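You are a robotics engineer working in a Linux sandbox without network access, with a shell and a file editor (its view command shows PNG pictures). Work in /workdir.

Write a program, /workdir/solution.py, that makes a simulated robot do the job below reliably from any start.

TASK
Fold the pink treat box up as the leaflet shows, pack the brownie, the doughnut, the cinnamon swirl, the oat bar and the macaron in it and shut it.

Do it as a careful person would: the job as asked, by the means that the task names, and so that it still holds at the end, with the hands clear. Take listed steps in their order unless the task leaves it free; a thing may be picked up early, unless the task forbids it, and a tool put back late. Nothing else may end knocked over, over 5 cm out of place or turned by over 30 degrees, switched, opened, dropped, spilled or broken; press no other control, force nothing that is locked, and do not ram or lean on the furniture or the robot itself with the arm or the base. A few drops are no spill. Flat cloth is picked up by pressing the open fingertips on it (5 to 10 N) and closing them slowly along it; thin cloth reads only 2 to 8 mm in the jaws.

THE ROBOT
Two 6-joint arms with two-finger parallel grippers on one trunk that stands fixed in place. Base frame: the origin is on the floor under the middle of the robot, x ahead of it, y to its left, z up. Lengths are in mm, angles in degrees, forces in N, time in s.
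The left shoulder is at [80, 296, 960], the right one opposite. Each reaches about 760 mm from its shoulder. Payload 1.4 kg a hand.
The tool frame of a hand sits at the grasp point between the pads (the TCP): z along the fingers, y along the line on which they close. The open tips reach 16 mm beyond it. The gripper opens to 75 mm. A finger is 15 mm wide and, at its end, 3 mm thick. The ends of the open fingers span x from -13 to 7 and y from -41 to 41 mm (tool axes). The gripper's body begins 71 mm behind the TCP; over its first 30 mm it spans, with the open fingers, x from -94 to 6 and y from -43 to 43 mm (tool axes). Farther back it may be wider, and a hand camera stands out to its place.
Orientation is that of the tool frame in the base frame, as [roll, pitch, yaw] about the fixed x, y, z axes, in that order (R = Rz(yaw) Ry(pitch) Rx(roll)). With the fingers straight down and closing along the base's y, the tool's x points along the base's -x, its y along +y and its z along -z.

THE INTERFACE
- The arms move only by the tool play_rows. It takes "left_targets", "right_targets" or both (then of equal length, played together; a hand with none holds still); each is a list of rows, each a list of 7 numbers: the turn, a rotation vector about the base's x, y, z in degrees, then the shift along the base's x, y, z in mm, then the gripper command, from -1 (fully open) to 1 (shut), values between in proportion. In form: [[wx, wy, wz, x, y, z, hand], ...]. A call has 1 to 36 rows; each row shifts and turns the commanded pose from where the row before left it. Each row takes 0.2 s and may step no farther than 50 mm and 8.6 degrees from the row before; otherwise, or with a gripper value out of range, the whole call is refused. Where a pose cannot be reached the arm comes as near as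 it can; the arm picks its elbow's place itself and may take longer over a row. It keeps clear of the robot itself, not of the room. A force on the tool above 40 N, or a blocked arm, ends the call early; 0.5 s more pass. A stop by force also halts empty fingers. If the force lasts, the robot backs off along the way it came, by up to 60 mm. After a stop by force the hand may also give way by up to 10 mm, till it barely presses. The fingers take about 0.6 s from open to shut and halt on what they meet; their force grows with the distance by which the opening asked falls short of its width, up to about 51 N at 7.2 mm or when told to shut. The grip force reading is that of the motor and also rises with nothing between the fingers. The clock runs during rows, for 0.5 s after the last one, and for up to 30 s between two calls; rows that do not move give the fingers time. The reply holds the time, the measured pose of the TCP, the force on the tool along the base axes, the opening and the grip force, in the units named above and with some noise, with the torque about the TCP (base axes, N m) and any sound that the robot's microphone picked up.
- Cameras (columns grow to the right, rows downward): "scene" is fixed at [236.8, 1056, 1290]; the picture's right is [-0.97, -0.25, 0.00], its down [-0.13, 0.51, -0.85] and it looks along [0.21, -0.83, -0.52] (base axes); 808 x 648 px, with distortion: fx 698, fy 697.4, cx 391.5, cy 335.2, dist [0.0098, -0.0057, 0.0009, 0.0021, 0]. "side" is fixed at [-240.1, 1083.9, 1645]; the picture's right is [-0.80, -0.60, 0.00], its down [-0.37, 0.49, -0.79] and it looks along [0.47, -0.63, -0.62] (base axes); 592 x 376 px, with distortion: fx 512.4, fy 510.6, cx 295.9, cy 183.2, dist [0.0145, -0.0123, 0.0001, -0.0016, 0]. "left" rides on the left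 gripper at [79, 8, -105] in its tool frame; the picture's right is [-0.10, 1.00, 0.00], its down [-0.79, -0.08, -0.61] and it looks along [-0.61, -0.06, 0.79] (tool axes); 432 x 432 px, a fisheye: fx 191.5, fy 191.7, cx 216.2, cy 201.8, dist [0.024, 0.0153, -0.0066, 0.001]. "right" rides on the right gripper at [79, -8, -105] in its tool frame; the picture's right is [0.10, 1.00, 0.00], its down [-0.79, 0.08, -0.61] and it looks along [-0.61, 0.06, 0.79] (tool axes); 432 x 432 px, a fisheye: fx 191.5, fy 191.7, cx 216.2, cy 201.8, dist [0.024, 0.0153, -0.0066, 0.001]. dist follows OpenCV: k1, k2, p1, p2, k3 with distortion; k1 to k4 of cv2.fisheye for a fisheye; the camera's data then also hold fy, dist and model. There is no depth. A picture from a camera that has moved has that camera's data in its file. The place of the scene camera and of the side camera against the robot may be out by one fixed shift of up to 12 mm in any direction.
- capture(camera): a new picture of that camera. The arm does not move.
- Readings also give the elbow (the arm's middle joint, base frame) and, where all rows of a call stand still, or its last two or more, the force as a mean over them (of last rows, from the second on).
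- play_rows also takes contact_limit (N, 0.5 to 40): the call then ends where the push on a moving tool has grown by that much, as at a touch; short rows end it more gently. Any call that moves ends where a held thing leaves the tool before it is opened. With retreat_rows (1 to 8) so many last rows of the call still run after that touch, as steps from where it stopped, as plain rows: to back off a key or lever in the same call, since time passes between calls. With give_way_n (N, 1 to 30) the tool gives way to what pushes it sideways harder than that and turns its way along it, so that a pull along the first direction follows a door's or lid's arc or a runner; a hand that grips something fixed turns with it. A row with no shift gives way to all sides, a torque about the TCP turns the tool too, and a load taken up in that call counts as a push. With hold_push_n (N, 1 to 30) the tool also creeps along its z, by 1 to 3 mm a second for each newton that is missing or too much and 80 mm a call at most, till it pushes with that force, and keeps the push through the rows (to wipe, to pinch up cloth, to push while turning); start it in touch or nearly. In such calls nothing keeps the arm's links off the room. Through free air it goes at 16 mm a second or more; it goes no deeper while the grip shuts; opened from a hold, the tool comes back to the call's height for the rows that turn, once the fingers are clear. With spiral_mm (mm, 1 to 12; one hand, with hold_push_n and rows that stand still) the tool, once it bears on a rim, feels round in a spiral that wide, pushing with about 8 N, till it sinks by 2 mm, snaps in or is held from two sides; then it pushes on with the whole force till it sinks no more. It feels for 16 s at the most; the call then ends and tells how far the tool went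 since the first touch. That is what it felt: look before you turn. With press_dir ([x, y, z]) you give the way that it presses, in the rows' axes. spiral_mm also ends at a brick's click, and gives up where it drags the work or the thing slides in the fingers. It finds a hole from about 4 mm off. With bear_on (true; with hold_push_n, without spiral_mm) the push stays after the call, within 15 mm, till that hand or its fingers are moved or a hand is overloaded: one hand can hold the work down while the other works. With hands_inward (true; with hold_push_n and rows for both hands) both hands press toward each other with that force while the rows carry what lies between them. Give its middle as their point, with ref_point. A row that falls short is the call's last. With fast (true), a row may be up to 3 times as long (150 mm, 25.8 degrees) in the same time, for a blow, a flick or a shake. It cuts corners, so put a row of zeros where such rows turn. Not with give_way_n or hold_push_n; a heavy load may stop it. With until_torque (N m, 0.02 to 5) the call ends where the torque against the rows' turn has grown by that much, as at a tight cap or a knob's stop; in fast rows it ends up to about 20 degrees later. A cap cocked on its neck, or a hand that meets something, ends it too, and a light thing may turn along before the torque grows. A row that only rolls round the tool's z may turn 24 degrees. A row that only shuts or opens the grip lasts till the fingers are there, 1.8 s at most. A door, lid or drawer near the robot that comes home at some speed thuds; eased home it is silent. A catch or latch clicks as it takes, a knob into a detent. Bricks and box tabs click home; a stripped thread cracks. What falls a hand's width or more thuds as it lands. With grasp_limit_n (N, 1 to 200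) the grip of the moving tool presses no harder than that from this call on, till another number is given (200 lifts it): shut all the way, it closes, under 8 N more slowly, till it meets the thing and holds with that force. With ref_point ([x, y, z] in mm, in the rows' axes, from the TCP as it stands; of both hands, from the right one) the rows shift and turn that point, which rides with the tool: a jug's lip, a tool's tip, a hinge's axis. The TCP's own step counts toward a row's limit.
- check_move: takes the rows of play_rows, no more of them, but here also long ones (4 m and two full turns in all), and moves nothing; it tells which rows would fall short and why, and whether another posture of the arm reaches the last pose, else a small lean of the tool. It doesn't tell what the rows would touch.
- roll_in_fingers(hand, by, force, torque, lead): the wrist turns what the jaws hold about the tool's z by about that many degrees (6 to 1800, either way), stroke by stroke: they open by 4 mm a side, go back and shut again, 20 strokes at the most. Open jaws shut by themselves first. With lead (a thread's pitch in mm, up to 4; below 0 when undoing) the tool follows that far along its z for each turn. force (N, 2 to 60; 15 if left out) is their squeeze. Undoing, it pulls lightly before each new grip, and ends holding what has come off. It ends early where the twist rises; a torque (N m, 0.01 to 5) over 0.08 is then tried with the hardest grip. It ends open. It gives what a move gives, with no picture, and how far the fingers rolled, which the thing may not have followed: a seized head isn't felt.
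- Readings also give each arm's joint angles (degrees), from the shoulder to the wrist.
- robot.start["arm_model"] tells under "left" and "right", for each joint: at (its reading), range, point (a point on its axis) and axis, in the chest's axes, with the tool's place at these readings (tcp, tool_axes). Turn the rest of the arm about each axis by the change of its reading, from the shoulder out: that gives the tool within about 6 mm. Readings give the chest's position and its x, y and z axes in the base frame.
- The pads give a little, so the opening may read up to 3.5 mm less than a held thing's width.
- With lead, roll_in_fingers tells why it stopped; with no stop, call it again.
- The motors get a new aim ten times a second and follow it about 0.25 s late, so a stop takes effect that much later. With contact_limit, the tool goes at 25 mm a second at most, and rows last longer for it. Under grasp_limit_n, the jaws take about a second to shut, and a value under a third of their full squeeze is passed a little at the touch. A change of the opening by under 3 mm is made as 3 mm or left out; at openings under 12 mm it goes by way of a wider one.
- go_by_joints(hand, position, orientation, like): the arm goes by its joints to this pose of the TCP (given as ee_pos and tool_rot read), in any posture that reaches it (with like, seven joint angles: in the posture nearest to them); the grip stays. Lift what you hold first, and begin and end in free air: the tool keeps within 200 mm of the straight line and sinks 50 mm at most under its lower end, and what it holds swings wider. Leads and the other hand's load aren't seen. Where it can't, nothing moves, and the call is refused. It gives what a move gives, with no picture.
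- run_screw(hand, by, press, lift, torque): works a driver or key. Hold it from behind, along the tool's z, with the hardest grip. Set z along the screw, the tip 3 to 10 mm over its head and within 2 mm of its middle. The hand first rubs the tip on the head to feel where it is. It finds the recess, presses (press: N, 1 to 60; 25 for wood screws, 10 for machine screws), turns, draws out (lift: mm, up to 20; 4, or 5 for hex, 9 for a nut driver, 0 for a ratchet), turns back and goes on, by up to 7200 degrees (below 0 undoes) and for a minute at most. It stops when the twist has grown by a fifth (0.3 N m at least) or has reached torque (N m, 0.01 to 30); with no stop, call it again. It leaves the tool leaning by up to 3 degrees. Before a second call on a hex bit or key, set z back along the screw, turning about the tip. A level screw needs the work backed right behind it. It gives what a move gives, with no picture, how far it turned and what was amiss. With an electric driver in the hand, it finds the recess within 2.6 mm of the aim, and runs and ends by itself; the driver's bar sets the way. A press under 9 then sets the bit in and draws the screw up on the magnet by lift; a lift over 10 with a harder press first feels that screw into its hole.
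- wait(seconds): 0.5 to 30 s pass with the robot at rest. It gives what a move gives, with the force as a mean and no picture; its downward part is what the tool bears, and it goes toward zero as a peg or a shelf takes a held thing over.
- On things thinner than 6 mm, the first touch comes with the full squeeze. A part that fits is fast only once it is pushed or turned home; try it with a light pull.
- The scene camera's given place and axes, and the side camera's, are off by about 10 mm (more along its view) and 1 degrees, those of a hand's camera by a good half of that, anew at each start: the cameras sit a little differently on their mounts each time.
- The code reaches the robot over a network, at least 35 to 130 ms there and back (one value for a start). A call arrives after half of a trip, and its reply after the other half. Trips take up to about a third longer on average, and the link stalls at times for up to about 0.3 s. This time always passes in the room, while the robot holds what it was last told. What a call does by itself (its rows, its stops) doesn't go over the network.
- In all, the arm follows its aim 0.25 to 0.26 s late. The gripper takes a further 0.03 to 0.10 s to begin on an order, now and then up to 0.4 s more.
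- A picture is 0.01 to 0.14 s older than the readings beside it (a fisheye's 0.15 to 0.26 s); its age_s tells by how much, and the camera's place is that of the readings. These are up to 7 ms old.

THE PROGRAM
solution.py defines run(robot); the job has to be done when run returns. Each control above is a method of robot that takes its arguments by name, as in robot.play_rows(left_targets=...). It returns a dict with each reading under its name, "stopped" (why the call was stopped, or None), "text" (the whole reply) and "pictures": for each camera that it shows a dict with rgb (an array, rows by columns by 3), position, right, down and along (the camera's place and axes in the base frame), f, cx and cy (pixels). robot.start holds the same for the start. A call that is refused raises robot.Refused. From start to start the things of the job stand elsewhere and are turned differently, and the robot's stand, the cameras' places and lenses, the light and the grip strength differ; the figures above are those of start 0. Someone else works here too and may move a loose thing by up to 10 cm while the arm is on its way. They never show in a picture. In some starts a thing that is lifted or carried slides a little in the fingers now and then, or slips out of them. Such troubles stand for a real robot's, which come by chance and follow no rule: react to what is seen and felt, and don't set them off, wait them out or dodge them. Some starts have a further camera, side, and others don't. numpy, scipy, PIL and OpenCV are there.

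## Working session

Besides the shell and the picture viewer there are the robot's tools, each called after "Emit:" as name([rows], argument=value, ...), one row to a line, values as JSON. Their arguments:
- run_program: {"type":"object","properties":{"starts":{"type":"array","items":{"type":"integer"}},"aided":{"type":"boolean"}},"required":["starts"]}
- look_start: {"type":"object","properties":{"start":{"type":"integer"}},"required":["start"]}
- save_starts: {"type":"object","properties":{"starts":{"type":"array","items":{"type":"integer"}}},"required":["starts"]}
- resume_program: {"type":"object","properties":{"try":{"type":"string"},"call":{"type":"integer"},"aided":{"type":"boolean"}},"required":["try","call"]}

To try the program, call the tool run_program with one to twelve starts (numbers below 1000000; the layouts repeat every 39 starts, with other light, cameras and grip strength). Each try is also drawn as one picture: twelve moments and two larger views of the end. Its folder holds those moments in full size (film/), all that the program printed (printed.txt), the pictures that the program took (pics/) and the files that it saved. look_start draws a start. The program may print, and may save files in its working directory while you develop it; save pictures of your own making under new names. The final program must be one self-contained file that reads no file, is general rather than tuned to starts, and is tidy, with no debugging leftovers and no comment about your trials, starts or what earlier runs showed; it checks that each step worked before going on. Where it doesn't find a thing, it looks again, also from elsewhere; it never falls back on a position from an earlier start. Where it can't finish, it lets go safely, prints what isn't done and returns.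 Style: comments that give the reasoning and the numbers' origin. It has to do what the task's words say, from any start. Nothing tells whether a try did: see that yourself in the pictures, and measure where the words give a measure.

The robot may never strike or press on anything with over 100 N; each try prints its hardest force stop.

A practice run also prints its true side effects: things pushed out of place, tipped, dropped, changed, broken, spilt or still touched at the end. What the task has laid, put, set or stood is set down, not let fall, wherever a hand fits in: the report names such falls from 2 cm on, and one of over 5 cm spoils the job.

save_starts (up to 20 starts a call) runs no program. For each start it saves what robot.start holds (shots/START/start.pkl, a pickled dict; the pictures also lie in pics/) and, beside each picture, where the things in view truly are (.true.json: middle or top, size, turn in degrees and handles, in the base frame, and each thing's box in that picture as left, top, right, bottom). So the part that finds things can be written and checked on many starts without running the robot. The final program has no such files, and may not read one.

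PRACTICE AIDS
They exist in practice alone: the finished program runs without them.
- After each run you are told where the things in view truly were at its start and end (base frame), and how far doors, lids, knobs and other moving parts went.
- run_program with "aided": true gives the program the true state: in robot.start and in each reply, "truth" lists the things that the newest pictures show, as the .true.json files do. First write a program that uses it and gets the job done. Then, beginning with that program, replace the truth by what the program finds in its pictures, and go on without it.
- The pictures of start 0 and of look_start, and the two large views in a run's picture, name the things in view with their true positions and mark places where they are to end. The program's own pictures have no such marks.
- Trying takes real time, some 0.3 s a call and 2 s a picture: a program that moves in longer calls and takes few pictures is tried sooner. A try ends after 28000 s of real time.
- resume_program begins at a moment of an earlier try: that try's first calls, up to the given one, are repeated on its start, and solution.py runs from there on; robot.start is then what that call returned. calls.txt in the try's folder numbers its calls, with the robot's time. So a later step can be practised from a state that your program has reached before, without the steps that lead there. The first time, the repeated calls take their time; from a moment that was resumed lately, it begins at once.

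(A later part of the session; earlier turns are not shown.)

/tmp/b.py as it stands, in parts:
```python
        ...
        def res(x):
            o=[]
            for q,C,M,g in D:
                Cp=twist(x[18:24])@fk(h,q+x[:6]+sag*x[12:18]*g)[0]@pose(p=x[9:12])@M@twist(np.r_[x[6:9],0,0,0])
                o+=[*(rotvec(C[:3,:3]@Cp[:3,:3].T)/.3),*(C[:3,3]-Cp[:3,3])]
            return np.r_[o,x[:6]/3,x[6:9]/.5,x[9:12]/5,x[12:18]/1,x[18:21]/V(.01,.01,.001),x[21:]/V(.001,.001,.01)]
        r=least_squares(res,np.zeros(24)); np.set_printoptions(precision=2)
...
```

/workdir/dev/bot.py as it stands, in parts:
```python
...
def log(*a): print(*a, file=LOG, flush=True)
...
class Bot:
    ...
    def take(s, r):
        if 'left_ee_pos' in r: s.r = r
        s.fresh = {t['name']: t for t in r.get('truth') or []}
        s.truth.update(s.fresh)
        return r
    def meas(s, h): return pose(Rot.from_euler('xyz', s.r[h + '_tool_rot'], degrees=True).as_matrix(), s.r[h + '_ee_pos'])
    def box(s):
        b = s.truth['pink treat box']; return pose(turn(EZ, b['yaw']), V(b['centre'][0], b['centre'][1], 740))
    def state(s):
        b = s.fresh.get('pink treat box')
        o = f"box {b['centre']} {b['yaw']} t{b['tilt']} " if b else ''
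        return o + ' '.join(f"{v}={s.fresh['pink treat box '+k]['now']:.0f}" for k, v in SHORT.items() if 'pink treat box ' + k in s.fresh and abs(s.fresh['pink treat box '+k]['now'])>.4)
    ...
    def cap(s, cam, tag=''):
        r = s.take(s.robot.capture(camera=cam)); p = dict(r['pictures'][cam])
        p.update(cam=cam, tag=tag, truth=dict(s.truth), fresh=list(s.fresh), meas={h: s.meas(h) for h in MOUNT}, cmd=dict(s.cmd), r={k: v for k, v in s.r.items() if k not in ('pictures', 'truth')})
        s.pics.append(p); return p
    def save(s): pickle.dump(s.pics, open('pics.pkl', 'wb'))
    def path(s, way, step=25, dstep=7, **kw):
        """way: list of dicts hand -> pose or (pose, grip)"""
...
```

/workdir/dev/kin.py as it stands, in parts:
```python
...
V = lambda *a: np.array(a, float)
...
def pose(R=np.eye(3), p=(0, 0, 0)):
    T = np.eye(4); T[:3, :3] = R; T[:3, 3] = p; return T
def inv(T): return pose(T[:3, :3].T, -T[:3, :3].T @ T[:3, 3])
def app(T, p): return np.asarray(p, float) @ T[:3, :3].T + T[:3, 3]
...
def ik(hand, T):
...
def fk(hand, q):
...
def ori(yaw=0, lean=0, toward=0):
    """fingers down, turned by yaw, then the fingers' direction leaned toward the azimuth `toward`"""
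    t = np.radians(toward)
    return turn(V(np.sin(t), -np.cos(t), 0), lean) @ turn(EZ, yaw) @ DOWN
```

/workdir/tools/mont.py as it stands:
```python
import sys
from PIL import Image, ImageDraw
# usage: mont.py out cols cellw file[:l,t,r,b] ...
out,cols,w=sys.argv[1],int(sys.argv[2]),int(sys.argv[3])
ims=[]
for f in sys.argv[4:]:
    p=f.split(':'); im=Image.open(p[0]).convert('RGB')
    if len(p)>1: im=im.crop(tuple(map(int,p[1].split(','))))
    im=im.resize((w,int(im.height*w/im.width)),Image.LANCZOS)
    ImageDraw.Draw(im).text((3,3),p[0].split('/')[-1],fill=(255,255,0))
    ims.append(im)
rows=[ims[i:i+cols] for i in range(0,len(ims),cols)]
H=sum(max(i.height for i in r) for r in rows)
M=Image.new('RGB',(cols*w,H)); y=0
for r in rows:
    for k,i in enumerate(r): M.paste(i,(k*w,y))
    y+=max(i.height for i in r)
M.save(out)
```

View /workdir/out/a.png

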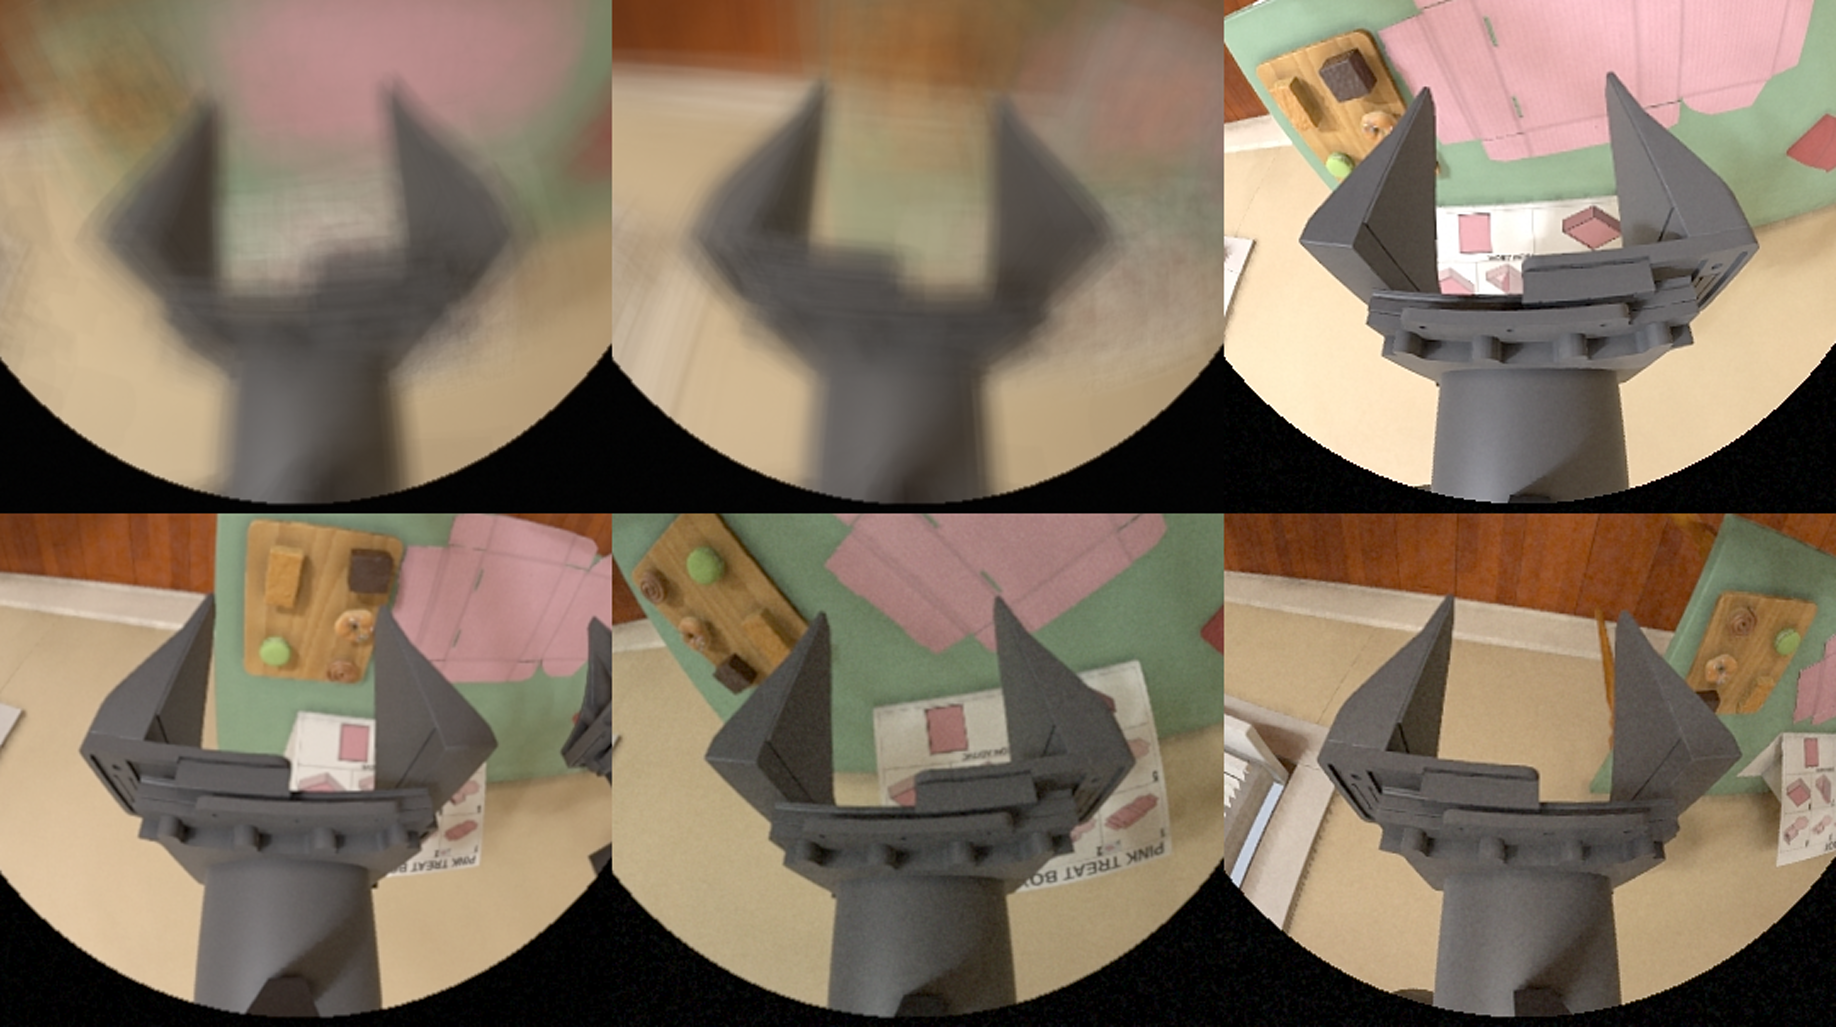

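```bash
cd /workdir
python3 - <<'E'
s=open('/workdir/dev/bot.py').read()
s+='''
CAL = {21: {'left': V(-1.4, -0.84, 0.73, -3.32, 2.99, 0.28), 'right': V(0.23, 0.7, -0.52, 0.51, -1.34, -3.5)}}
TIP = V(0, 0, 16)
def at(R, p, tip=TIP): return pose(R, np.asarray(p, float) - R @ tip)
class CBot(Bot):
    """works in true poses"""
    def __init__(s, robot, off):
        Bot.__init__(s, robot); s.off = off
    def true(s, h, T): return fk(h, ik(h, T)[0] + s.off[h])[0]
    def now(s, h): return s.true(h, s.meas(h))
    def aim(s, h): return s.true(h, s.cmd[h])
    def raw(s, h, T):
        q, m = ik(h, T)
        if m < 0: log('UNREACH', h, q, m)
        return fk(h, q - s.off[h])[0]
    def tpath(s, way, **kw):
        return s.path([{h: ((s.raw(h, t[0]), t[1]) if isinstance(t, tuple) else s.raw(h, t)) for h, t in w.items()} for w in way], **kw)
    def to(s, h, *Ts, grip=None, **kw): return s.tpath([{h: T if grip is None else (T, grip)} for T in Ts], **kw)
    def by(s, h, d, **kw): return s.to(h, pose(p=d) @ s.aim(h), **kw)
    def say(s, tag, h, B, tip=TIP):
        R = B[:3, :3].T
        log(f"{tag}: aim{app(inv(B)@s.aim(h),tip)} is{app(inv(B)@s.now(h),tip)} F{R@np.array(s.r.get(h+'_mean force',s.r[h+'_ft_force']))} g{s.r[h+'_finger_gap']}", s.state(), s.r['stopped'] or '', *[f'{k}:{v}' for k, v in s.r.items() if 'reach' in k or 'sound' in k or 'heard' in k])
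'''
open('/workdir/dev/bot.py','w').write(s)
E
sed -i 's/V(.01,.01,.3),x\[21:\]\/V(.5,.5,.01)/V(.01,.01,.001),x[21:]\/V(.001,.001,.01)/' /tmp/b.py && python3 /tmp/b.py | grep -A1 'left 0\|right 0'
cat > solution.py <<'E'
import sys; sys.path.insert(0,'/workdir/dev')
from bot import *
def run(robot):
    b=CBot(robot,CAL[21]); B=b.box(); L,R='left','right'
    b.to(L,B@at(ori(-90),(-165,30,120)),grip=1)
    Rr=ori(60,25,60)
    b.to(R,B@at(Rr,(20,-50,100)),B@at(Rr,(20,-50,15)),grip=1)
    for z in (9,6,4,2,0,-2,-4,-6):
        b.to(R,B@at(Rr,(20,-50,z))); b.say('hold',R,B)
    b.take(robot.wait(seconds=3)); b.say('wait',R,B)
    Rl=ori(-90,10,0); tip=V(0,0,16)
    b.to(L,B@at(Rl,(-160,30,20)))
    for z in (6,2,0):
        b.to(L,B@at(Rl,(-160,30,z))); b.say('dn',L,B)
    b.cap(L); b.cap('scene')
    for x in (-155,-153,-151,-149,-147):
        b.to(L,B@at(Rl,(x,30,0))); b.say('in',L,B)
    for a in (5,10,20,30,45,60,75,90):
        r=50-a/9
        b.to(L,B@at(Rl,(-96.5-r*np.cos(np.radians(a)),30,r*np.sin(np.radians(a)))),step=5); b.say(f'arc{a}',L,B)
        if a in(20,60): b.cap(L); b.cap('scene')
    for x in (-96,-85,-75,-65,-55):
        b.to(L,B@at(Rl,(x,30,30)),step=6); b.say('push',L,B)
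        b.to(L,B@at(Rl,(-160,30,30)),step=10); b.say('free',L,B)
    b.cap('scene')
    for t in (3,10,30):
        b.take(robot.wait(seconds=t)); b.say('wait',R,B)
    b.save()
E
```

```text
left 0 [-1.79 -2.61  3.37 -4.    3.09 -0.13 -0.73 -0.09 -0.11 -3.99  2.82  5.8   0.    0.    0.   -0.   -0.    0.    0.   -0.03  0.   -0.   -0.   -0.  ]
 [0.44 0.27 0.21 2.73 2.88 1.77]
--
right 0 [ 0.3   0.82 -0.75  0.61 -1.34 -3.52  0.03  0.41  0.17  0.87  0.6  -5.45 -0.   -0.    0.   -0.   -0.   -0.   -0.    0.    0.    0.    0.    0.  ]
 [0.2  0.12 0.17 0.61 0.58 0.55]
```

```bash
cd /workdir && sed -i 's/x\[21:\]\/V(.001,.001,.01)/x[21:]\/V(8,8,8)/' /tmp/b.py && python3 /tmp/b.py | grep -A1 'left 0\|right 0'
```

```text
left 0 [ -0.55  -0.73   0.26  -3.01   2.8    1.04  -0.65  -0.02  -0.07  -5.6    2.63   2.23  -0.    -0.     0.    -0.    -0.    -0.    -0.    -0.     0.   -13.4   -5.32  -2.96]
 [0.25 0.19 0.16 0.88 0.75 1.06]
--
right 0 [ 0.06  0.54  0.15  0.09 -1.21 -3.74  0.01  0.37  0.14  1.03  0.44 -5.73  0.   -0.   -0.    0.    0.   -0.   -0.   -0.    0.    0.06  3.09  1.28]
 [0.18 0.15 0.17 0.43 0.43 0.5 ]
```

```bash
cd /workdir && python3 - <<'E'
s=open('/workdir/dev/bot.py').read()
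s=s.replace("V(-1.4, -0.84, 0.73, -3.32, 2.99, 0.28)","V(-.55,-.73,.26,-3.01,2.8,1.04,-13.4,-5.3,-3)").replace("V(0.23, 0.7, -0.52, 0.51, -1.34, -3.5)","V(.06,.54,.15,.09,-1.21,-3.74,0,3.1,1.3)")
s=s.replace("return fk(h, ik(h, T)[0] + s.off[h])[0]","return pose(p=s.off[h][6:9]) @ fk(h, ik(h, T)[0] + s.off[h][:6])[0]")
s=s.replace("q, m = ik(h, T)\n        if m","q, m = ik(h, pose(p=-s.off[h][6:9]) @ T)\n        if m").replace("fk(h, q - s.off[h])[0]","fk(h, q - s.off[h][:6])[0]")
open('/workdir/dev/bot.py','w').write(s)
E
```

```text
(no output)
```

Emit:
run_program(starts=[21], aided=true)

```text
start 21: the program ran to its end; ended at 107 s after 48 calls; force stops 0; side effects: treat box is still touched; picture: runs/005_start21/film.png
truly, at the start (base frame, mm): pink treat box middle [437.0, 117.0, 741.0], turned 7.0 degrees; brownie middle [404.0, -128.0, 766.0], turned -83.0 degrees; pink treat box inside top [437.0, 119.0, 743.0], turned 7.0 degrees; doughnut middle [489.0, -124.0, 763.0], turned -87.0 degrees; cinnamon swirl middle [574.0, -121.0, 763.0], turned -47.0 degrees; oat bar middle [432.0, -230.0, 763.0], turned 0.0 degrees; macaron middle [552.0, -225.0, 764.0], turned -87.0 degrees; pink treat box left side middle [315.0, 102.0, 741.0], turned to 0.0 degrees (shut 90.0, open 0.0); pink treat box left front ear middle [328.0, -2.0, 741.0], turned to -0.0 degrees (shut 90.0, open 0.0); pink treat box left back ear middle [303.0, 206.0, 741.0], turned to 0.0 degrees (shut 90.0, open 0.0); pink treat box front wall middle [450.0, 12.0, 741.0], turned to -0.0 degrees (shut 90.0, open 0.0); pink treat box wall top middle [454.0, -18.0, 741.0], turned to -0.0 degrees (shut 90.0, open 0.0); pink treat box back wall middle [425.0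, 222.0, 741.0], turned to -0.0 degrees (shut 90.0, open 0.0); pink treat box inner wall middle [457.0, -47.0, 741.0], turned to -0.0 degrees (shut 90.0, open 0.0); serving board middle [490.0, -180.0, 746.0], turned -87.0 degrees; pink treat box left lid wing middle [301.0, 311.0, 741.0], turned to 0.0 degrees (shut 90.0, open 0.0)
truly, at the end (base frame, mm): pink treat box middle [438.0, 118.0, 741.0], turned 7.0 degrees; brownie middle [404.0, -128.0, 766.0], turned -83.0 degrees; pink treat box inside top [438.0, 119.0, 743.0], turned 7.0 degrees; doughnut middle [489.0, -124.0, 763.0], turned -87.0 degrees; cinnamon swirl middle [574.0, -121.0, 763.0], turned -47.0 degrees; oat bar middle [432.0, -230.0, 763.0], turned 0.0 degrees; macaron middle [552.0, -225.0, 764.0], turned -87.0 degrees; pink treat box front wall middle [451.0, 13.0, 741.0], turned to 0.0 degrees (shut 90.0, open 0.0); pink treat box wall top middle [455.0, -17.0, 741.0], turned to -0.0 degrees (shut 90.0, open 0.0); pink treat box left side middle [316.0, 103.0, 741.0], turned to 0.0 degrees (shut 90.0, open 0.0); pink treat box inner wall middle [458.0, -46.0, 742.0], turned to -0.0 degrees (shut 90.0, open 0.0); pink treat box right front ear middle [573.0, 29.0, 741.0], turned to 0.0 degrees (shut 90.0, open 0.0); pink treat box right side middle [560.0, 133.0, 741.0], turned to 0.0 degrees (shut 90.0, open 0.0); pink treat box left back ear middle [303.0, 207.0, 742.0], turned to 0.0 degrees (shut 90.0, open 0.0); pink treat box left front ear middle [329.0, -2.0, 742.0], turned to 0.0 degrees (shut 90.0, open 0.0); pink treat box back wall middle [425.0, 223.0, 741.0], turned to 0.0 degrees (shut 90.0, open 0.0)
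truly, parts that move: pink treat box left side turns from 90 (shut) to 0 (open) degrees: 0 at the start, 0 to 0 on the way, 0 at the end; pink treat box left front ear turns from 90 (shut) to 0 (open) degrees: -0 at the start, -0 to -0 on the way, 0 at the end; pink treat box left back ear turns from 90 (shut) to 0 (open) degrees: 0 at the start, 0 to 0 on the way, 0 at the end; pink treat box front wall turns from 90 (shut) to 0 (open) degrees: -0 at the start, -0 to -0 on the way, 0 at the end; pink treat box wall top turns from 90 (shut) to 0 (open) degrees: -0 at the start, -0 to -0 on the way, -0 at the end; pink treat box back wall turns from 90 (shut) to 0 (open) degrees: -0 at the start, -0 to -0 on the way, 0 at the end; pink treat box inner wall turns from 90 (shut) to 0 (open) degrees: -0 at the start, -0 to -0 on the way, -0 at the end; pink treat box left lid wing turns from 90 (shut) to 0 (open) degrees: 0 at the start, 0 to 0 on the way, 0 at the end
```

```bash
cd /workdir && d=$(ls -d runs/* | tail -1); cat $d/log.txt; python3 tools/mont.py out/a.png 4 480 $(ls $d/pics/*.png | grep -v 000_)
```

```text
hold: aim[ 20. -50.   9.] is[ 19.1 -50.7  10.3] F[ 0.  -0.6  1.6] g0.0 box [437.0, 117.0, 741.0] 7.0 t0  
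hold: aim[ 20. -50.   6.] is[ 18.5 -50.3   7.2] F[-0.9  0.3  0.7] g0.0 box [437.0, 117.0, 741.0] 7.0 t0  
hold: aim[ 20. -50.   4.] is[ 18.6 -50.1   5. ] F[-0.8  0.5  0.3] g0.0 box [437.0, 117.0, 741.0] 7.0 t0  
hold: aim[ 20. -50.   2.] is[ 18.7 -50.6   3.7] F[-1.4 -1.2  3.2] g0.0 box [437.0, 117.0, 741.0] 7.0 t0  
hold: aim[ 20. -50.   0.] is[ 18.9 -50.6   3.2] F[-3.8 -2.9  6.6] g0.0 box [437.0, 117.0, 741.0] 7.0 t0  
hold: aim[ 20. -50.  -2.] is[ 19.  -50.8   2.8] F[-4.9 -2.9  8.2] g0.0 box [437.0, 117.0, 741.0] 7.0 t0  
hold: aim[ 20. -50.  -4.] is[ 19.  -51.1   2.5] F[-4.9 -3.4 10.2] g0.0 box [437.0, 117.0, 741.0] 7.0 t0  
hold: aim[ 20. -50.  -6.] is[ 19.  -51.2   2.1] F[-3.5 -3.6 11.8] g0.0 box [437.0, 117.0, 741.0] 7.0 t0  
wait: aim[ 20. -50.  -6.] is[ 18.9 -51.    2.1] F[-3.9 -3.  12.4] g0.0 box [437.0, 117.0, 741.0] 7.0 t0  
dn: aim[-160.   30.    6.] is[-160.1   29.6    7. ] F[-0.5  0.2  0.9] g0.0 box [437.0, 117.0, 741.0] 7.0 t0  
dn: aim[-160.   30.    2.] is[-160.2   29.5    3. ] F[0.3 1.  1.4] g0.0 box [437.0, 117.0, 741.0] 7.0 t0  
dn: aim[-160.   30.    0.] is[-160.8   30.1    1. ] F[-0.3  0.5  1.7] g0.0 box [437.0, 117.0, 741.0] 7.0 t0  
in: aim[-155.   30.    0.] is[-156.    30.4    0.1] F[-0.7 -0.1  0.3] g0.0 box [437.0, 117.0, 741.0] 7.0 t0  
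in: aim[-153.   30.    0.] is[-154.2   30.3    0.1] F[-1.8  0.9  0.4] g0.0 box [437.0, 117.0, 741.0] 7.0 t0  
in: aim[-151.   30.    0.] is[-151.5   28.5    0.5] F[-1.8  1.3  1.4] g0.0 box [438.0, 117.0, 741.0] 7.0 t0  
in: aim[-149.   30.   -0.] is[-150.9   28.8    0.2] F[-3.4  0.8  4.2] g0.0 box [438.0, 117.0, 741.0] 7.0 t0  
in: aim[-147.   30.    0.] is[-148.6   29.5    0.1] F[-4.3  0.5  4.5] g0.0 box [438.0, 117.0, 741.0] 7.0 t0  
arc5: aim[-145.8   30.     4.3] is[-147.7   28.7    3.1] F[-0.1  0.2 -1.4] g0.0 box [438.0, 117.0, 741.0] 7.0 t0  
arc10: aim[-144.6   30.     8.5] is[-146.5   29.1    5.9] F[-0.4 -0.5 -1.5] g0.0 box [438.0, 117.0, 741.0] 7.0 t0  
arc20: aim[-141.4   30.    16.3] is[-141.6   29.5   14.1] F[-0.8 -0.6 -0.9] g0.0 box [438.0, 117.0, 741.0] 7.0 t0  
arc30: aim[-136.9   30.    23.3] is[-138.1   28.3   21.3] F[ 0.2  0.2 -0.6] g0.0 box [438.0, 117.0, 741.0] 7.0 t0  
arc45: aim[-128.3   30.    31.8] is[-129.3   29.4   31.6] F[ 1.6  0.1 -0.7] g0.0 box [438.0, 117.0, 741.0] 7.0 t0  
arc60: aim[-118.2   30.    37.5] is[-118.4   30.4   37.4] F[-1.7  0.5 -0.6] g0.0 box [438.0, 117.0, 741.0] 7.0 t0  
arc75: aim[-107.3   30.    40.2] is[-112.7   29.3   39.1] F[-1.6  1.2 -0.1] g0.0 box [438.0, 117.0, 741.0] 7.0 t0   left hand out of reach, approached as far as the arm can:row 3 (row 3: the arm would meet the other arm; short by 4.0 mm and 0.0 degrees)
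arc90: aim[-96.5  30.   40. ] is[-112.7   29.3   39.1] F[-1.8  1.1  0. ] g0.0 box [438.0, 117.0, 741.0] 7.0 t0   left hand out of reach, approached as far as the arm can:row 1 (row 1: the arm would meet the other arm; short by 3.0 mm and 0.0 degrees)
push: aim[-96.  30.  30.] is[-112.4   30.6   29. ] F[-0.5  1.   0.3] g0.0 box [438.0, 117.0, 741.0] 7.0 t0  
free: aim[-160.   30.   30.] is[-176.    28.5   27.9] F[ 1.7 -0.4 -2. ] g0.0 box [438.0, 117.0, 741.0] 7.0 t0  
push: aim[-85.  30.  30.] is[-109.2   30.9   29.2] F[-2.   1.2  0.3] g0.0 box [438.0, 117.0, 741.0] 7.0 t0   left hand out of reach, approached as far as the arm can:row 12 (row 12: the arm would meet the other arm; short by 3.0 mm and 0.0 degrees)
free: aim[-160.   30.   30.] is[-184.9   31.4   28.8] F[ 0.3 -2.  -0.6] g0.0 box [438.0, 117.0, 741.0] 7.0 t0  
push: aim[-75.  30.  30.] is[-108.8   32.2   29.1] F[-1.2  0.4  0.2] g0.0 box [438.0, 117.0, 741.0] 7.0 t0   left hand out of reach, approached as far as the arm can:row 14 (row 14: the arm would meet the other arm; short by 5.0 mm and 0.0 degrees)
free: aim[-160.   30.   30.] is[-194.9   30.3   27.8] F[ 1.1 -1.  -1.3] g0.0 box [438.0, 117.0, 741.0] 7.0 t0  
push: aim[-65.  30.  30.] is[-108.7   32.2   30.6] F[-0.9  1.4  1.2] g0.0 box [438.0, 117.0, 741.0] 7.0 t0   left hand out of reach, approached as far as the arm can:row 15 (row 15: the arm would meet the other arm; short by 4.0 mm and 0.0 degrees)
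free: aim[-160.   30.   30.] is[-205.3   31.6   27.9] F[ 0.2 -1.6 -0.9] g0.0 box [438.0, 117.0, 741.0] 7.0 t0  
push: aim[-55.  30.  30.] is[-108.2   33.9   30.8] F[-2.1  0.1  0. ] g0.0 box [438.0, 117.0, 741.0] 7.0 t0   left hand out of reach, approached as far as the arm can:row 17 (row 17: the arm would meet the other arm; short by 4.0 mm and 0.0 degrees)
free: aim[-160.   30.   30.] is[-215.7   31.6   28.7] F[ 1.5 -0.9 -1. ] g0.0 box [438.0, 117.0, 741.0] 7.0 t0  
wait: aim[ 20. -50.  -6.] is[ 18.6 -49.7   1.9] F[-2.9 -2.4 12.2] g0.0 box [438.0, 117.0, 741.0] 7.0 t0  
wait: aim[ 20. -50.  -6.] is[ 18.7 -49.6   1.9] F[-2.8 -2.2 12.3] g0.0 box [438.0, 118.0, 741.0] 7.0 t0  
wait: aim[ 20. -50.  -6.] is[ 19.  -49.3   2. ] F[-2.7 -2.1 12.2] g0.0 box [438.0, 118.0, 741.0] 7.0 t0  
```

View /workdir/out/a.png

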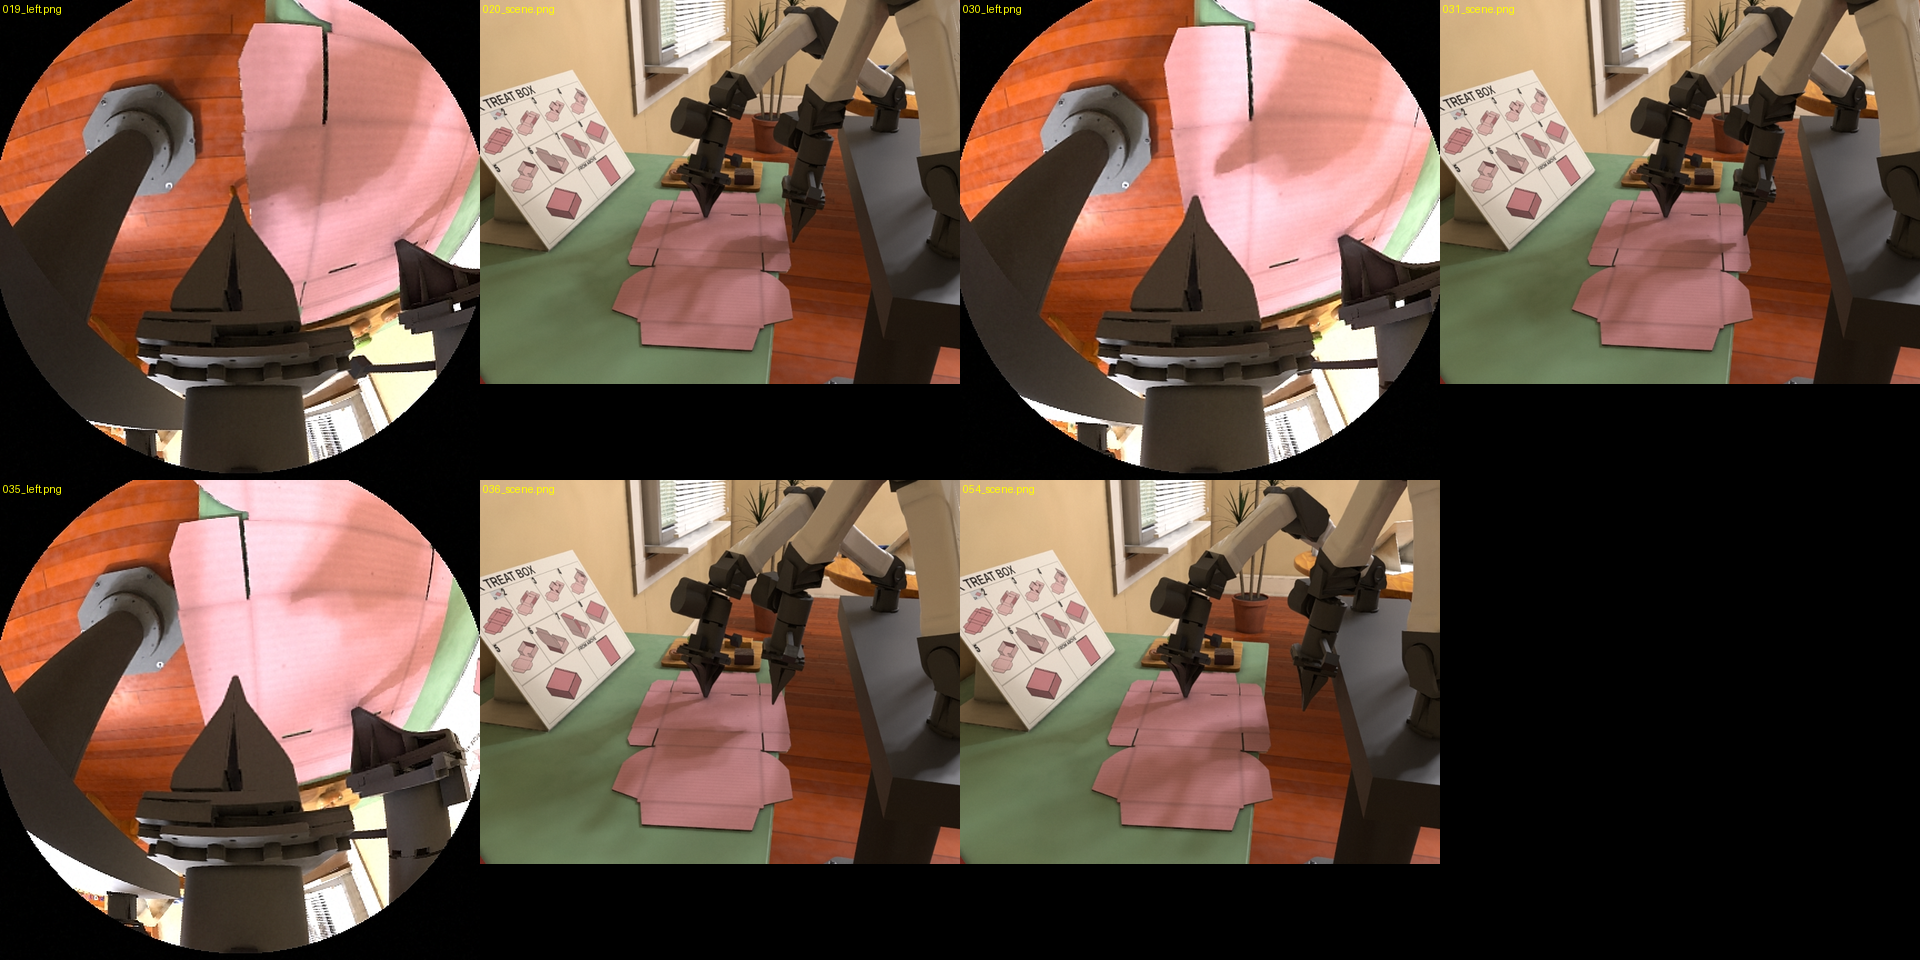

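```bash
cd /workdir
cat > tools/last.sh <<'E'
#!/bin/bash
# print log of last run, montage its pictures
cd /workdir; d=$(ls -d runs/* | tail -1); cat $d/log.txt; tail -5 $d/printed.txt; python3 tools/mont.py out/a.png ${1:-4} ${2:-480} $(ls $d/pics/*${3}*.png | grep -v 000_)
E
chmod +x tools/last.sh
cat > solution.py <<'E'
import sys; sys.path.insert(0,'/workdir/dev')
from bot import *
def run(robot):
    b=CBot(robot,CAL[21]); B=b.box(); L,R='left','right'
    b.to(L,B@at(ori(0),(0,300,120)),grip=1)
    Rr=ori(120,35,60)
    b.to(R,B@at(Rr,(50,-50,100)),B@at(Rr,(50,-50,15)),grip=1)
    b.to(R,B@at(Rr,(50,-50,-6)),step=5); b.say('hold',R,B)
    b.cap(L)
    for name,Rl,tip,g in (('closed lean0',ori(0),V(0,-3,16),1),('closed lean30',ori(0,30,-90),V(0,0,16),1),('open lean45',ori(0,45,-90),V(0,39,16),-1),('open lean65',ori(0,65,-90),V(0,39,16),-1),('xedge lean30',ori(-90,30,-90),V(-5,0,16),1)):
        log(name, ik(L,B@at(Rl,(0,335,0),tip)))
        b.to(L,B@at(Rl,(0,338,60),tip),B@at(Rl,(0,338,10),tip),grip=g)
        for z in (2,-2):
            b.to(L,B@at(Rl,(0,334,z),tip),step=4); b.say('dn',L,B,tip)
        for y in (326,322,318,315):
            b.to(L,B@at(Rl,(0,y,-2),tip),step=4); b.say('in',L,B,tip)
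        b.cap(L)
        for y,z in ((315,4),(314,10)):
            b.to(L,B@at(Rl,(0,y,z),tip),step=3); b.say('up',L,B,tip)
        b.cap(L)
        b.to(L,B@at(Rl,(0,338,10),tip),B@at(Rl,(0,338,60),tip)); b.say('off',L,B,tip)
    Rl=ori(-90,10,0)
    b.to(L,B@at(Rl,(-165,30,80)),B@at(Rl,(-165,30,-15)),grip=1); b.cap(L)
    Rl=ori(-90,30,0)
    b.to(L,B@at(Rl,(-155,30,-15)),B@at(Rl,(-143,30,-15)))
    for a in (0,20,45,60):
        r=46-a/6
        b.to(L,B@at(Rl,(-96.5-r*np.cos(np.radians(a)),30,r*np.sin(np.radians(a)))),step=5); b.say(f'arc{a}',L,B)
    for x in (-99,-85,-70,-55):
        b.to(L,B@at(Rl,(x,30,25)),step=6); b.say('push',L,B)
        b.to(L,B@at(Rl,(-150,30,25)),step=10); b.say('free',L,B)
    b.cap('scene')
    for t in (3,20):
        b.take(robot.wait(seconds=t)); b.say('wait',R,B)
    b.save()
E
sed -i "s/o = f\"box {b\['centre'\]} {b\['yaw'\]} t{b\['tilt'\]} \" if b else ''/o = 'box %d,%d,%d,%d,t%d ' % (*b['centre'], b['yaw'], b['tilt']) if b else ''/; s/f'{k}:{v}' for k, v in s.r.items() if 'reach'/f'{k[:22]}:{str(v)[-75:]}' for k, v in s.r.items() if 'reach'/" dev/bot.py
```

```text
(no output)
```

Emit:
run_program(starts=[21], aided=true)

```text
start 21: the program ran to its end; ended at 124 s after 82 calls; force stops 0; side effects: treat box is still touched; picture: runs/006_start21/film.png
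truly, at the start (base frame, mm): pink treat box middle [437.0, 117.0, 741.0], turned 7.0 degrees; brownie middle [404.0, -128.0, 766.0], turned -83.0 degrees; pink treat box inside top [437.0, 119.0, 743.0], turned 7.0 degrees; doughnut middle [489.0, -124.0, 763.0], turned -87.0 degrees; cinnamon swirl middle [574.0, -121.0, 763.0], turned -47.0 degrees; oat bar middle [432.0, -230.0, 763.0], turned 0.0 degrees; macaron middle [552.0, -225.0, 764.0], turned -87.0 degrees; pink treat box left side middle [315.0, 102.0, 741.0], turned to 0.0 degrees (shut 90.0, open 0.0); pink treat box left front ear middle [328.0, -2.0, 741.0], turned to -0.0 degrees (shut 90.0, open 0.0); pink treat box left back ear middle [303.0, 206.0, 741.0], turned to 0.0 degrees (shut 90.0, open 0.0); pink treat box front wall middle [450.0, 12.0, 741.0], turned to -0.0 degrees (shut 90.0, open 0.0); pink treat box wall top middle [454.0, -18.0, 741.0], turned to -0.0 degrees (shut 90.0, open 0.0); pink treat box back wall middle [425.0, 222.0, 741.0], turned to -0.0 degrees (shut 90.0, open 0.0); pink treat box inner wall middle [457.0, -47.0, 741.0], turned to -0.0 degrees (shut 90.0, open 0.0); serving board middle [490.0, -180.0, 746.0], turned -87.0 degrees; pink treat box left lid wing middle [301.0, 311.0, 741.0], turned to 0.0 degrees (shut 90.0, open 0.0)
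truly, at the end (base frame, mm): pink treat box middle [444.0, 114.0, 741.0], turned 10.0 degrees; brownie middle [404.0, -128.0, 766.0], turned -83.0 degrees; pink treat box inside top [443.0, 116.0, 743.0], turned 10.0 degrees; doughnut middle [489.0, -124.0, 763.0], turned -87.0 degrees; cinnamon swirl middle [574.0, -121.0, 763.0], turned -47.0 degrees; oat bar middle [432.0, -230.0, 763.0], turned 0.0 degrees; macaron middle [552.0, -225.0, 764.0], turned -87.0 degrees; pink treat box front wall middle [462.0, 10.0, 742.0], turned to 0.0 degrees (shut 90.0, open 0.0); pink treat box left side middle [323.0, 92.0, 742.0], turned to 0.0 degrees (shut 90.0, open 0.0); pink treat box wall top middle [468.0, -19.0, 742.0], turned to -0.0 degrees (shut 90.0, open 0.0); pink treat box right front ear middle [583.0, 33.0, 742.0], turned to 0.0 degrees (shut 90.0, open 0.0); pink treat box right side middle [565.0, 136.0, 742.0], turned to 0.0 degrees (shut 90.0, open 0.0); pink treat box left back ear middle [304.0, 196.0, 742.0], turned to 0.0 degrees (shut 90.0, open 0.0); pink treat box inner wall middle [473.0, -48.0, 742.0], turned to -0.0 degrees (shut 90.0, open 0.0); pink treat box left front ear middle [341.0, -11.0, 742.0], turned to 0.0 degrees (shut 90.0, open 0.0); pink treat box back wall middle [425.0, 218.0, 741.0], turned to -0.0 degrees (shut 90.0, open 0.0)
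truly, parts that move: pink treat box left side turns from 90 (shut) to 0 (open) degrees: 0 at the start, 0 to 0 on the way, 0 at the end; pink treat box left front ear turns from 90 (shut) to 0 (open) degrees: -0 at the start, -0 to -0 on the way, 0 at the end; pink treat box left back ear turns from 90 (shut) to 0 (open) degrees: 0 at the start, 0 to 0 on the way, 0 at the end; pink treat box front wall turns from 90 (shut) to 0 (open) degrees: -0 at the start, -0 to -0 on the way, 0 at the end; pink treat box wall top turns from 90 (shut) to 0 (open) degrees: -0 at the start, -0 to -0 on the way, -0 at the end; pink treat box back wall turns from 90 (shut) to 0 (open) degrees: -0 at the start, -0 to -0 on the way, -0 at the end; pink treat box inner wall turns from 90 (shut) to 0 (open) degrees: -0 at the start, -0 to -0 on the way, -0 at the end; pink treat box left lid wing turns from 90 (shut) to 0 (open) degrees: 0 at the start, 0 to 0 on the way, 0 at the end
```

```bash
/workdir/tools/last.sh 6 330
```

```text
hold: aim[ 50. -50.  -6.] is[ 54.2 -48.1   1.9] F[-4.9 -3.2  7.2] g0.0 box 441,120,741,8,t0  
closed lean0 (array([22.6, 45.3, 94.7, 39.9,  0. , 15.6]), np.float64(48.05957322037743))
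dn: aim[  0. 334.   2.] is[ -0.3 334.5   2.4] F[-0.1  0.2  0.6] g0.0 box 441,120,741,8,t0  
dn: aim[ -0. 334.  -2.] is[ -0.6 334.3  -0.6] F[-2.1 -0.2  4.1] g0.0 box 441,120,741,8,t0  
in: aim[ -0. 326.  -2.] is[ -0.3 333.3  -0.6] F[2.5 2.5 6.5] g0.0 box 441,120,741,8,t0  
in: aim[  0. 322.  -2.] is[ -0.1 332.8  -0.5] F[1.9 5.5 5.8] g0.0 box 441,120,741,8,t0  
in: aim[  0. 318.  -2.] is[ -0.3 330.5  -0.4] F[1.8 3.9 3.7] g0.0 box 441,120,741,8,t0  
in: aim[ -0. 315.  -2.] is[  0.  327.3  -0.3] F[1.8 4.1 2.6] g0.0 box 441,120,741,8,t0  
up: aim[  0. 315.   4.] is[ -0.5 326.5   3.3] F[-0.3  2.9 -1.3] g0.0 box 442,119,741,8,t0 LID=1 
up: aim[  0. 314.  10.] is[ -0.8 326.    8.2] F[ 0.8  3.4 -1.2] g0.0 box 442,119,741,8,t0 LID=1 
off: aim[ -0. 338.  60.] is[ -0.6 338.2  58.5] F[ 1.1  0.6 -1.6] g0.0 box 442,119,741,8,t0  
closed lean30 (array([ 33.6,  58.4,  76.2,  60. , -26.5,  30.1]), np.float64(28.01441126624414))
dn: aim[  0. 334.   2.] is[ -0.  335.3   2.1] F[ 1.   1.5 -0.4] g0.0 box 442,119,741,8,t0  
dn: aim[ -0. 334.  -2.] is[ -0.6 335.4   1.3] F[-2.2  1.7  5.9] g0.0 box 442,119,741,8,t0  
in: aim[ -0. 326.  -2.] is[ -0.8 333.9   1. ] F[ 2.7  7.2 10.3] g0.0 box 442,119,741,8,t0  
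in: aim[  0. 322.  -2.] is[ -0.4 332.6   1.1] F[ 0.8  7.4 11. ] g0.0 box 442,119,741,8,t0  
in: aim[  0. 318.  -2.] is[ -0.4 331.5   0.8] F[ 2.5  9.2 11.8] g0.0 box 442,119,741,8,t0  
in: aim[ -0. 315.  -2.] is[ -0.5 329.9   0.5] F[ 2.7 12.1 13.8] g0.0 box 442,119,741,8,t0  
up: aim[ -0. 315.   4.] is[  0.1 328.3   1.3] F[-0.1  6.6  5.6] g0.0 box 442,119,741,8,t0  
up: aim[ -0. 314.  10.] is[  0.9 325.3   2.8] F[ 0.5  3.5 -1.1] g0.0 box 443,115,741,9,t0  
off: aim[ -0. 338.  60.] is[ -1.1 338.2  55.3] F[ 0.3 -0.1 -2.7] g0.0 box 443,115,741,9,t0  
open lean45 (array([ 34.8,  63. ,  68.3,  73.7, -38.7,  36.7]), np.float64(14.26046690991923))
dn: aim[ -0. 334.   2.] is[ -0.9 338.3   1.9] F[-2.8  0.5  4.6] g74.9 box 443,115,741,9,t0  
dn: aim[ -0. 334.  -2.] is[ -1.2 338.1   1.4] F[ 4.1  6.5 10. ] g74.9 box 443,115,741,9,t0  
in: aim[ -0. 326.  -2.] is[ -1.1 336.6   0.8] F[ 3.1 10.3 13.5] g74.9 box 443,115,741,9,t0  
in: aim[ -0. 322.  -2.] is[ -1.3 334.6   0.8] F[ 3.7 11.  13.9] g74.9 box 443,115,741,9,t0  
in: aim[  0. 318.  -2.] is[ -1.1 331.3   1. ] F[ 2.3 11.5 14.2] g74.9 box 443,115,741,9,t0  
in: aim[ -0. 315.  -2.] is[ -1.9 329.7   0.4] F[ 3.1 12.1 14.6] g74.9 box 443,115,741,9,t0  
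up: aim[ -0. 315.   4.] is[ -1.2 323.8   1.6] F[-0.1  3.2  3.6] g74.9 box 443,114,742,10,t0  
up: aim[ -0. 314.  10.] is[ -0.7 323.2   2.8] F[ 1.3  4.5 -1.1] g74.9 box 443,114,741,10,t0  
off: aim[ -0. 338.  60.] is[ -1.5 340.5  53.4] F[-0.  -0.2 -1.8] g74.9 box 443,114,741,10,t0  
open lean65 (array([ 39.9,  88.8,  29.8, 110.7, -49.5,  56.8]), np.float64(-22.714290528198035))
UNREACH left [ 39.7  89.6  13.8 125.8 -49.7  56.6] -37.828840897889776
UNREACH left [ 39.7  95.1  13.8 120.4 -49.7  56.6] -32.36275036012778
UNREACH left [ 39.3  95.9  13.8 119.2 -50.   56.2] -31.190070705305757
dn: aim[ -5.9 330.3   2.7] is[ -0.7 337.1  48.3] F[-0.5 -0.2  0.8] g74.9 box 443,114,741,10,t0  
UNREACH left [ 39.3  96.4  13.8 118.8 -50.   56.2] -30.75473209208546
dn: aim[ -6.3 330.   -1.2] is[ -1.6 337.2  45.4] F[-0.8  0.6  0.6] g74.9 box 443,114,741,10,t0  
UNREACH left [ 38.5  96.3  13.8 118.1 -50.6  55.4] -30.120923048057264
in: aim[ -2.2 324.6  -1.7] is[  1.8 331.8  44.8] F[-2.8 -1.2  0.3] g74.9 box 443,114,741,10,t0  
UNREACH left [ 38.1  96.3  13.8 117.8 -50.9  54.9] -29.792721367445367
in: aim[ -0.2 321.9  -2. ] is[  4.6 329.1  44.1] F[0.8 0.1 0.5] g74.9 box 443,114,741,10,t0  
UNREACH left [ 37.6  91.2  24.2 112.1 -51.2  54.5] -24.13906418117884
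in: aim[ -0. 318.  -2.] is[  4.  324.6  42.4] F[ 3.1  1.3 -1.1] g74.9 box 443,114,741,10,t0  
UNREACH left [ 37.3  89.4  27.8 110.  -51.5  54.2] -21.995993631940266
in: aim[  0. 315.  -2.] is[  4.5 321.4  41.5] F[ 1.3  0.9 -0.5] g74.9 box 443,114,741,10,t0  
UNREACH left [ 37.3  88.2  28.9 110.1 -51.5  54.2] -22.105147180396557
up: aim[  0. 315.   4.] is[  5.7 322.1  46.7] F[ 0.1  1.4 -0.9] g74.9 box 443,114,741,10,t0  
UNREACH left [ 37.2  86.7  30.8 109.8 -51.5  54. ] -21.760161550467828
up: aim[ -0. 314.  10.] is[  6.3 321.9  53.2] F[ 1.1  2.1 -0.1] g74.9 box 443,114,741,10,t0  
UNREACH left [ 39.7  95.1  13.8 120.4 -49.7  56.6] -32.36275036012778
UNREACH left [ 39.7  89.6  13.8 125.8 -49.7  56.6] -37.828840897889776
off: aim[ -5.6 334.4  60. ] is[ -0.8 337.9  59. ] F[ 1.3  0.6 -0.9] g74.9 box 443,114,741,10,t0   left hand out of reach:oint 4 at its end (1 is at the shoulder); short by 22.0 mm and 0.0 degrees)
xedge lean30 (array([ 32.1,  45.4,  96.6,  51.8, -26.9, 118.4]), np.float64(-0.40290556853209125))
UNREACH left [ 32.1  41.   87.9  64.9 -26.9 118.4] -0.4163806787100697
UNREACH left [ 32.1  46.5  90.8  56.4 -26.9 118.4] -0.4163806787100697
dn: aim[ -0. 334.   2.] is[  4.3 324.8   4.1] F[-6.8  5.6 17. ] g0.0 box 443,114,741,10,t0  
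dn: aim[ -0. 334.  -2.] is[  4.  324.5   3.1] F[-9.8  5.4 27.5] g0.0 box 443,114,742,10,t0  
in: aim[  0. 326.  -2.] is[  4.5 323.4   3. ] F[-11.2   9.4  28.5] g0.0 box 443,114,741,10,t0  
in: aim[ -0. 322.  -2.] is[  4.1 322.5   2. ] F[-12.4   9.7  30. ] g0.0 box 443,114,741,10,t0  
in: aim[ -0. 318.  -2.] is[  3.7 322.1   1.3] F[-13.    9.3  28.2] g0.0 box 443,114,741,10,t0  
in: aim[  0. 315.  -2.] is[  3.6 322.    0.7] F[-11.8  10.   28.6] g0.0 box 443,114,741,10,t0  
up: aim[ -0. 315.   4.] is[  5.1 322.6   3.2] F[-9.9  9.  20.4] g0.0 box 443,114,741,10,t0  
up: aim[ -0. 314.  10.] is[  7.  316.1   5.9] F[-1.2  4.1  2.4] g0.0 box 444,114,741,10,t0  
UNREACH left [ 32.1  46.5  90.8  56.4 -26.9 118.4] -0.4163806787100697
UNREACH left [ 32.1  41.   87.9  64.9 -26.9 118.4] -0.4163806787100697
off: aim[ -0. 338.  60.] is[  3.6 327.5  55.7] F[ 0.5  0.2 -2.1] g0.0 box 444,114,741,10,t0  
arc0: aim[-142.5   30.     0. ] is[-162.6   13.8   -1.1] F[ 1.5 -1.3 -1.6] g0.0 box 444,114,741,10,t0  
arc20: aim[-136.6   30.    14.6] is[-156.8   14.7   13. ] F[ 0.8  0.  -1.9] g0.0 box 444,114,741,10,t0  
arc45: aim[-123.7   30.    27.2] is[-143.    14.8   25.8] F[-0.5  0.2 -1.9] g0.0 box 444,114,741,10,t0  
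arc60: aim[-114.5   30.    31.2] is[-134.    14.6   30.8] F[ 0.4 -1.2 -1.8] g0.0 box 444,114,741,10,t0  
push: aim[-99.  30.  25.] is[-118.9   15.3   25.5] F[-1.2  1.6  1.1] g0.0 box 444,114,741,10,t0  
free: aim[-150.   30.   25.] is[-168.5   12.4   23.4] F[ 0.7 -1.  -1. ] g0.0 box 444,114,741,10,t0  
push: aim[-85.  30.  25.] is[-104.3   14.8   26.7] F[-0.7  2.   1.1] g0.0 box 444,114,741,10,t0  
free: aim[-150.   30.   25.] is[-169.7   12.    24. ] F[ 0.3 -0.2 -1.3] g0.0 box 444,114,741,10,t0  
push: aim[-70.  30.  25.] is[-89.8  15.9  26.8] F[-1.   1.9  1.4] g0.0 box 444,114,741,10,t0  
free: aim[-150.   30.   25.] is[-169.4   12.6   24.1] F[ 1.3  0.4 -0.8] g0.0 box 444,114,741,10,t0  
push: aim[-55.  30.  25.] is[-76.1  16.7  26.5] F[-1.4 -0.3  1. ] g0.0 box 444,114,741,10,t0  
free: aim[-150.   30.   25.] is[-170.6   13.8   24.5] F[ 0.7 -1.2  0.2] g0.0 box 444,114,741,10,t0  
wait: aim[ 50. -50.  -6.] is[ 57.2 -47.2   2.5] F[-0.9 -1.1  4.8] g0.0 box 444,114,741,10,t0  
wait: aim[ 50. -50.  -6.] is[ 57.3 -47.    2.5] F[-0.8 -1.   4.8] g0.0 box 444,114,741,10,t0  
```

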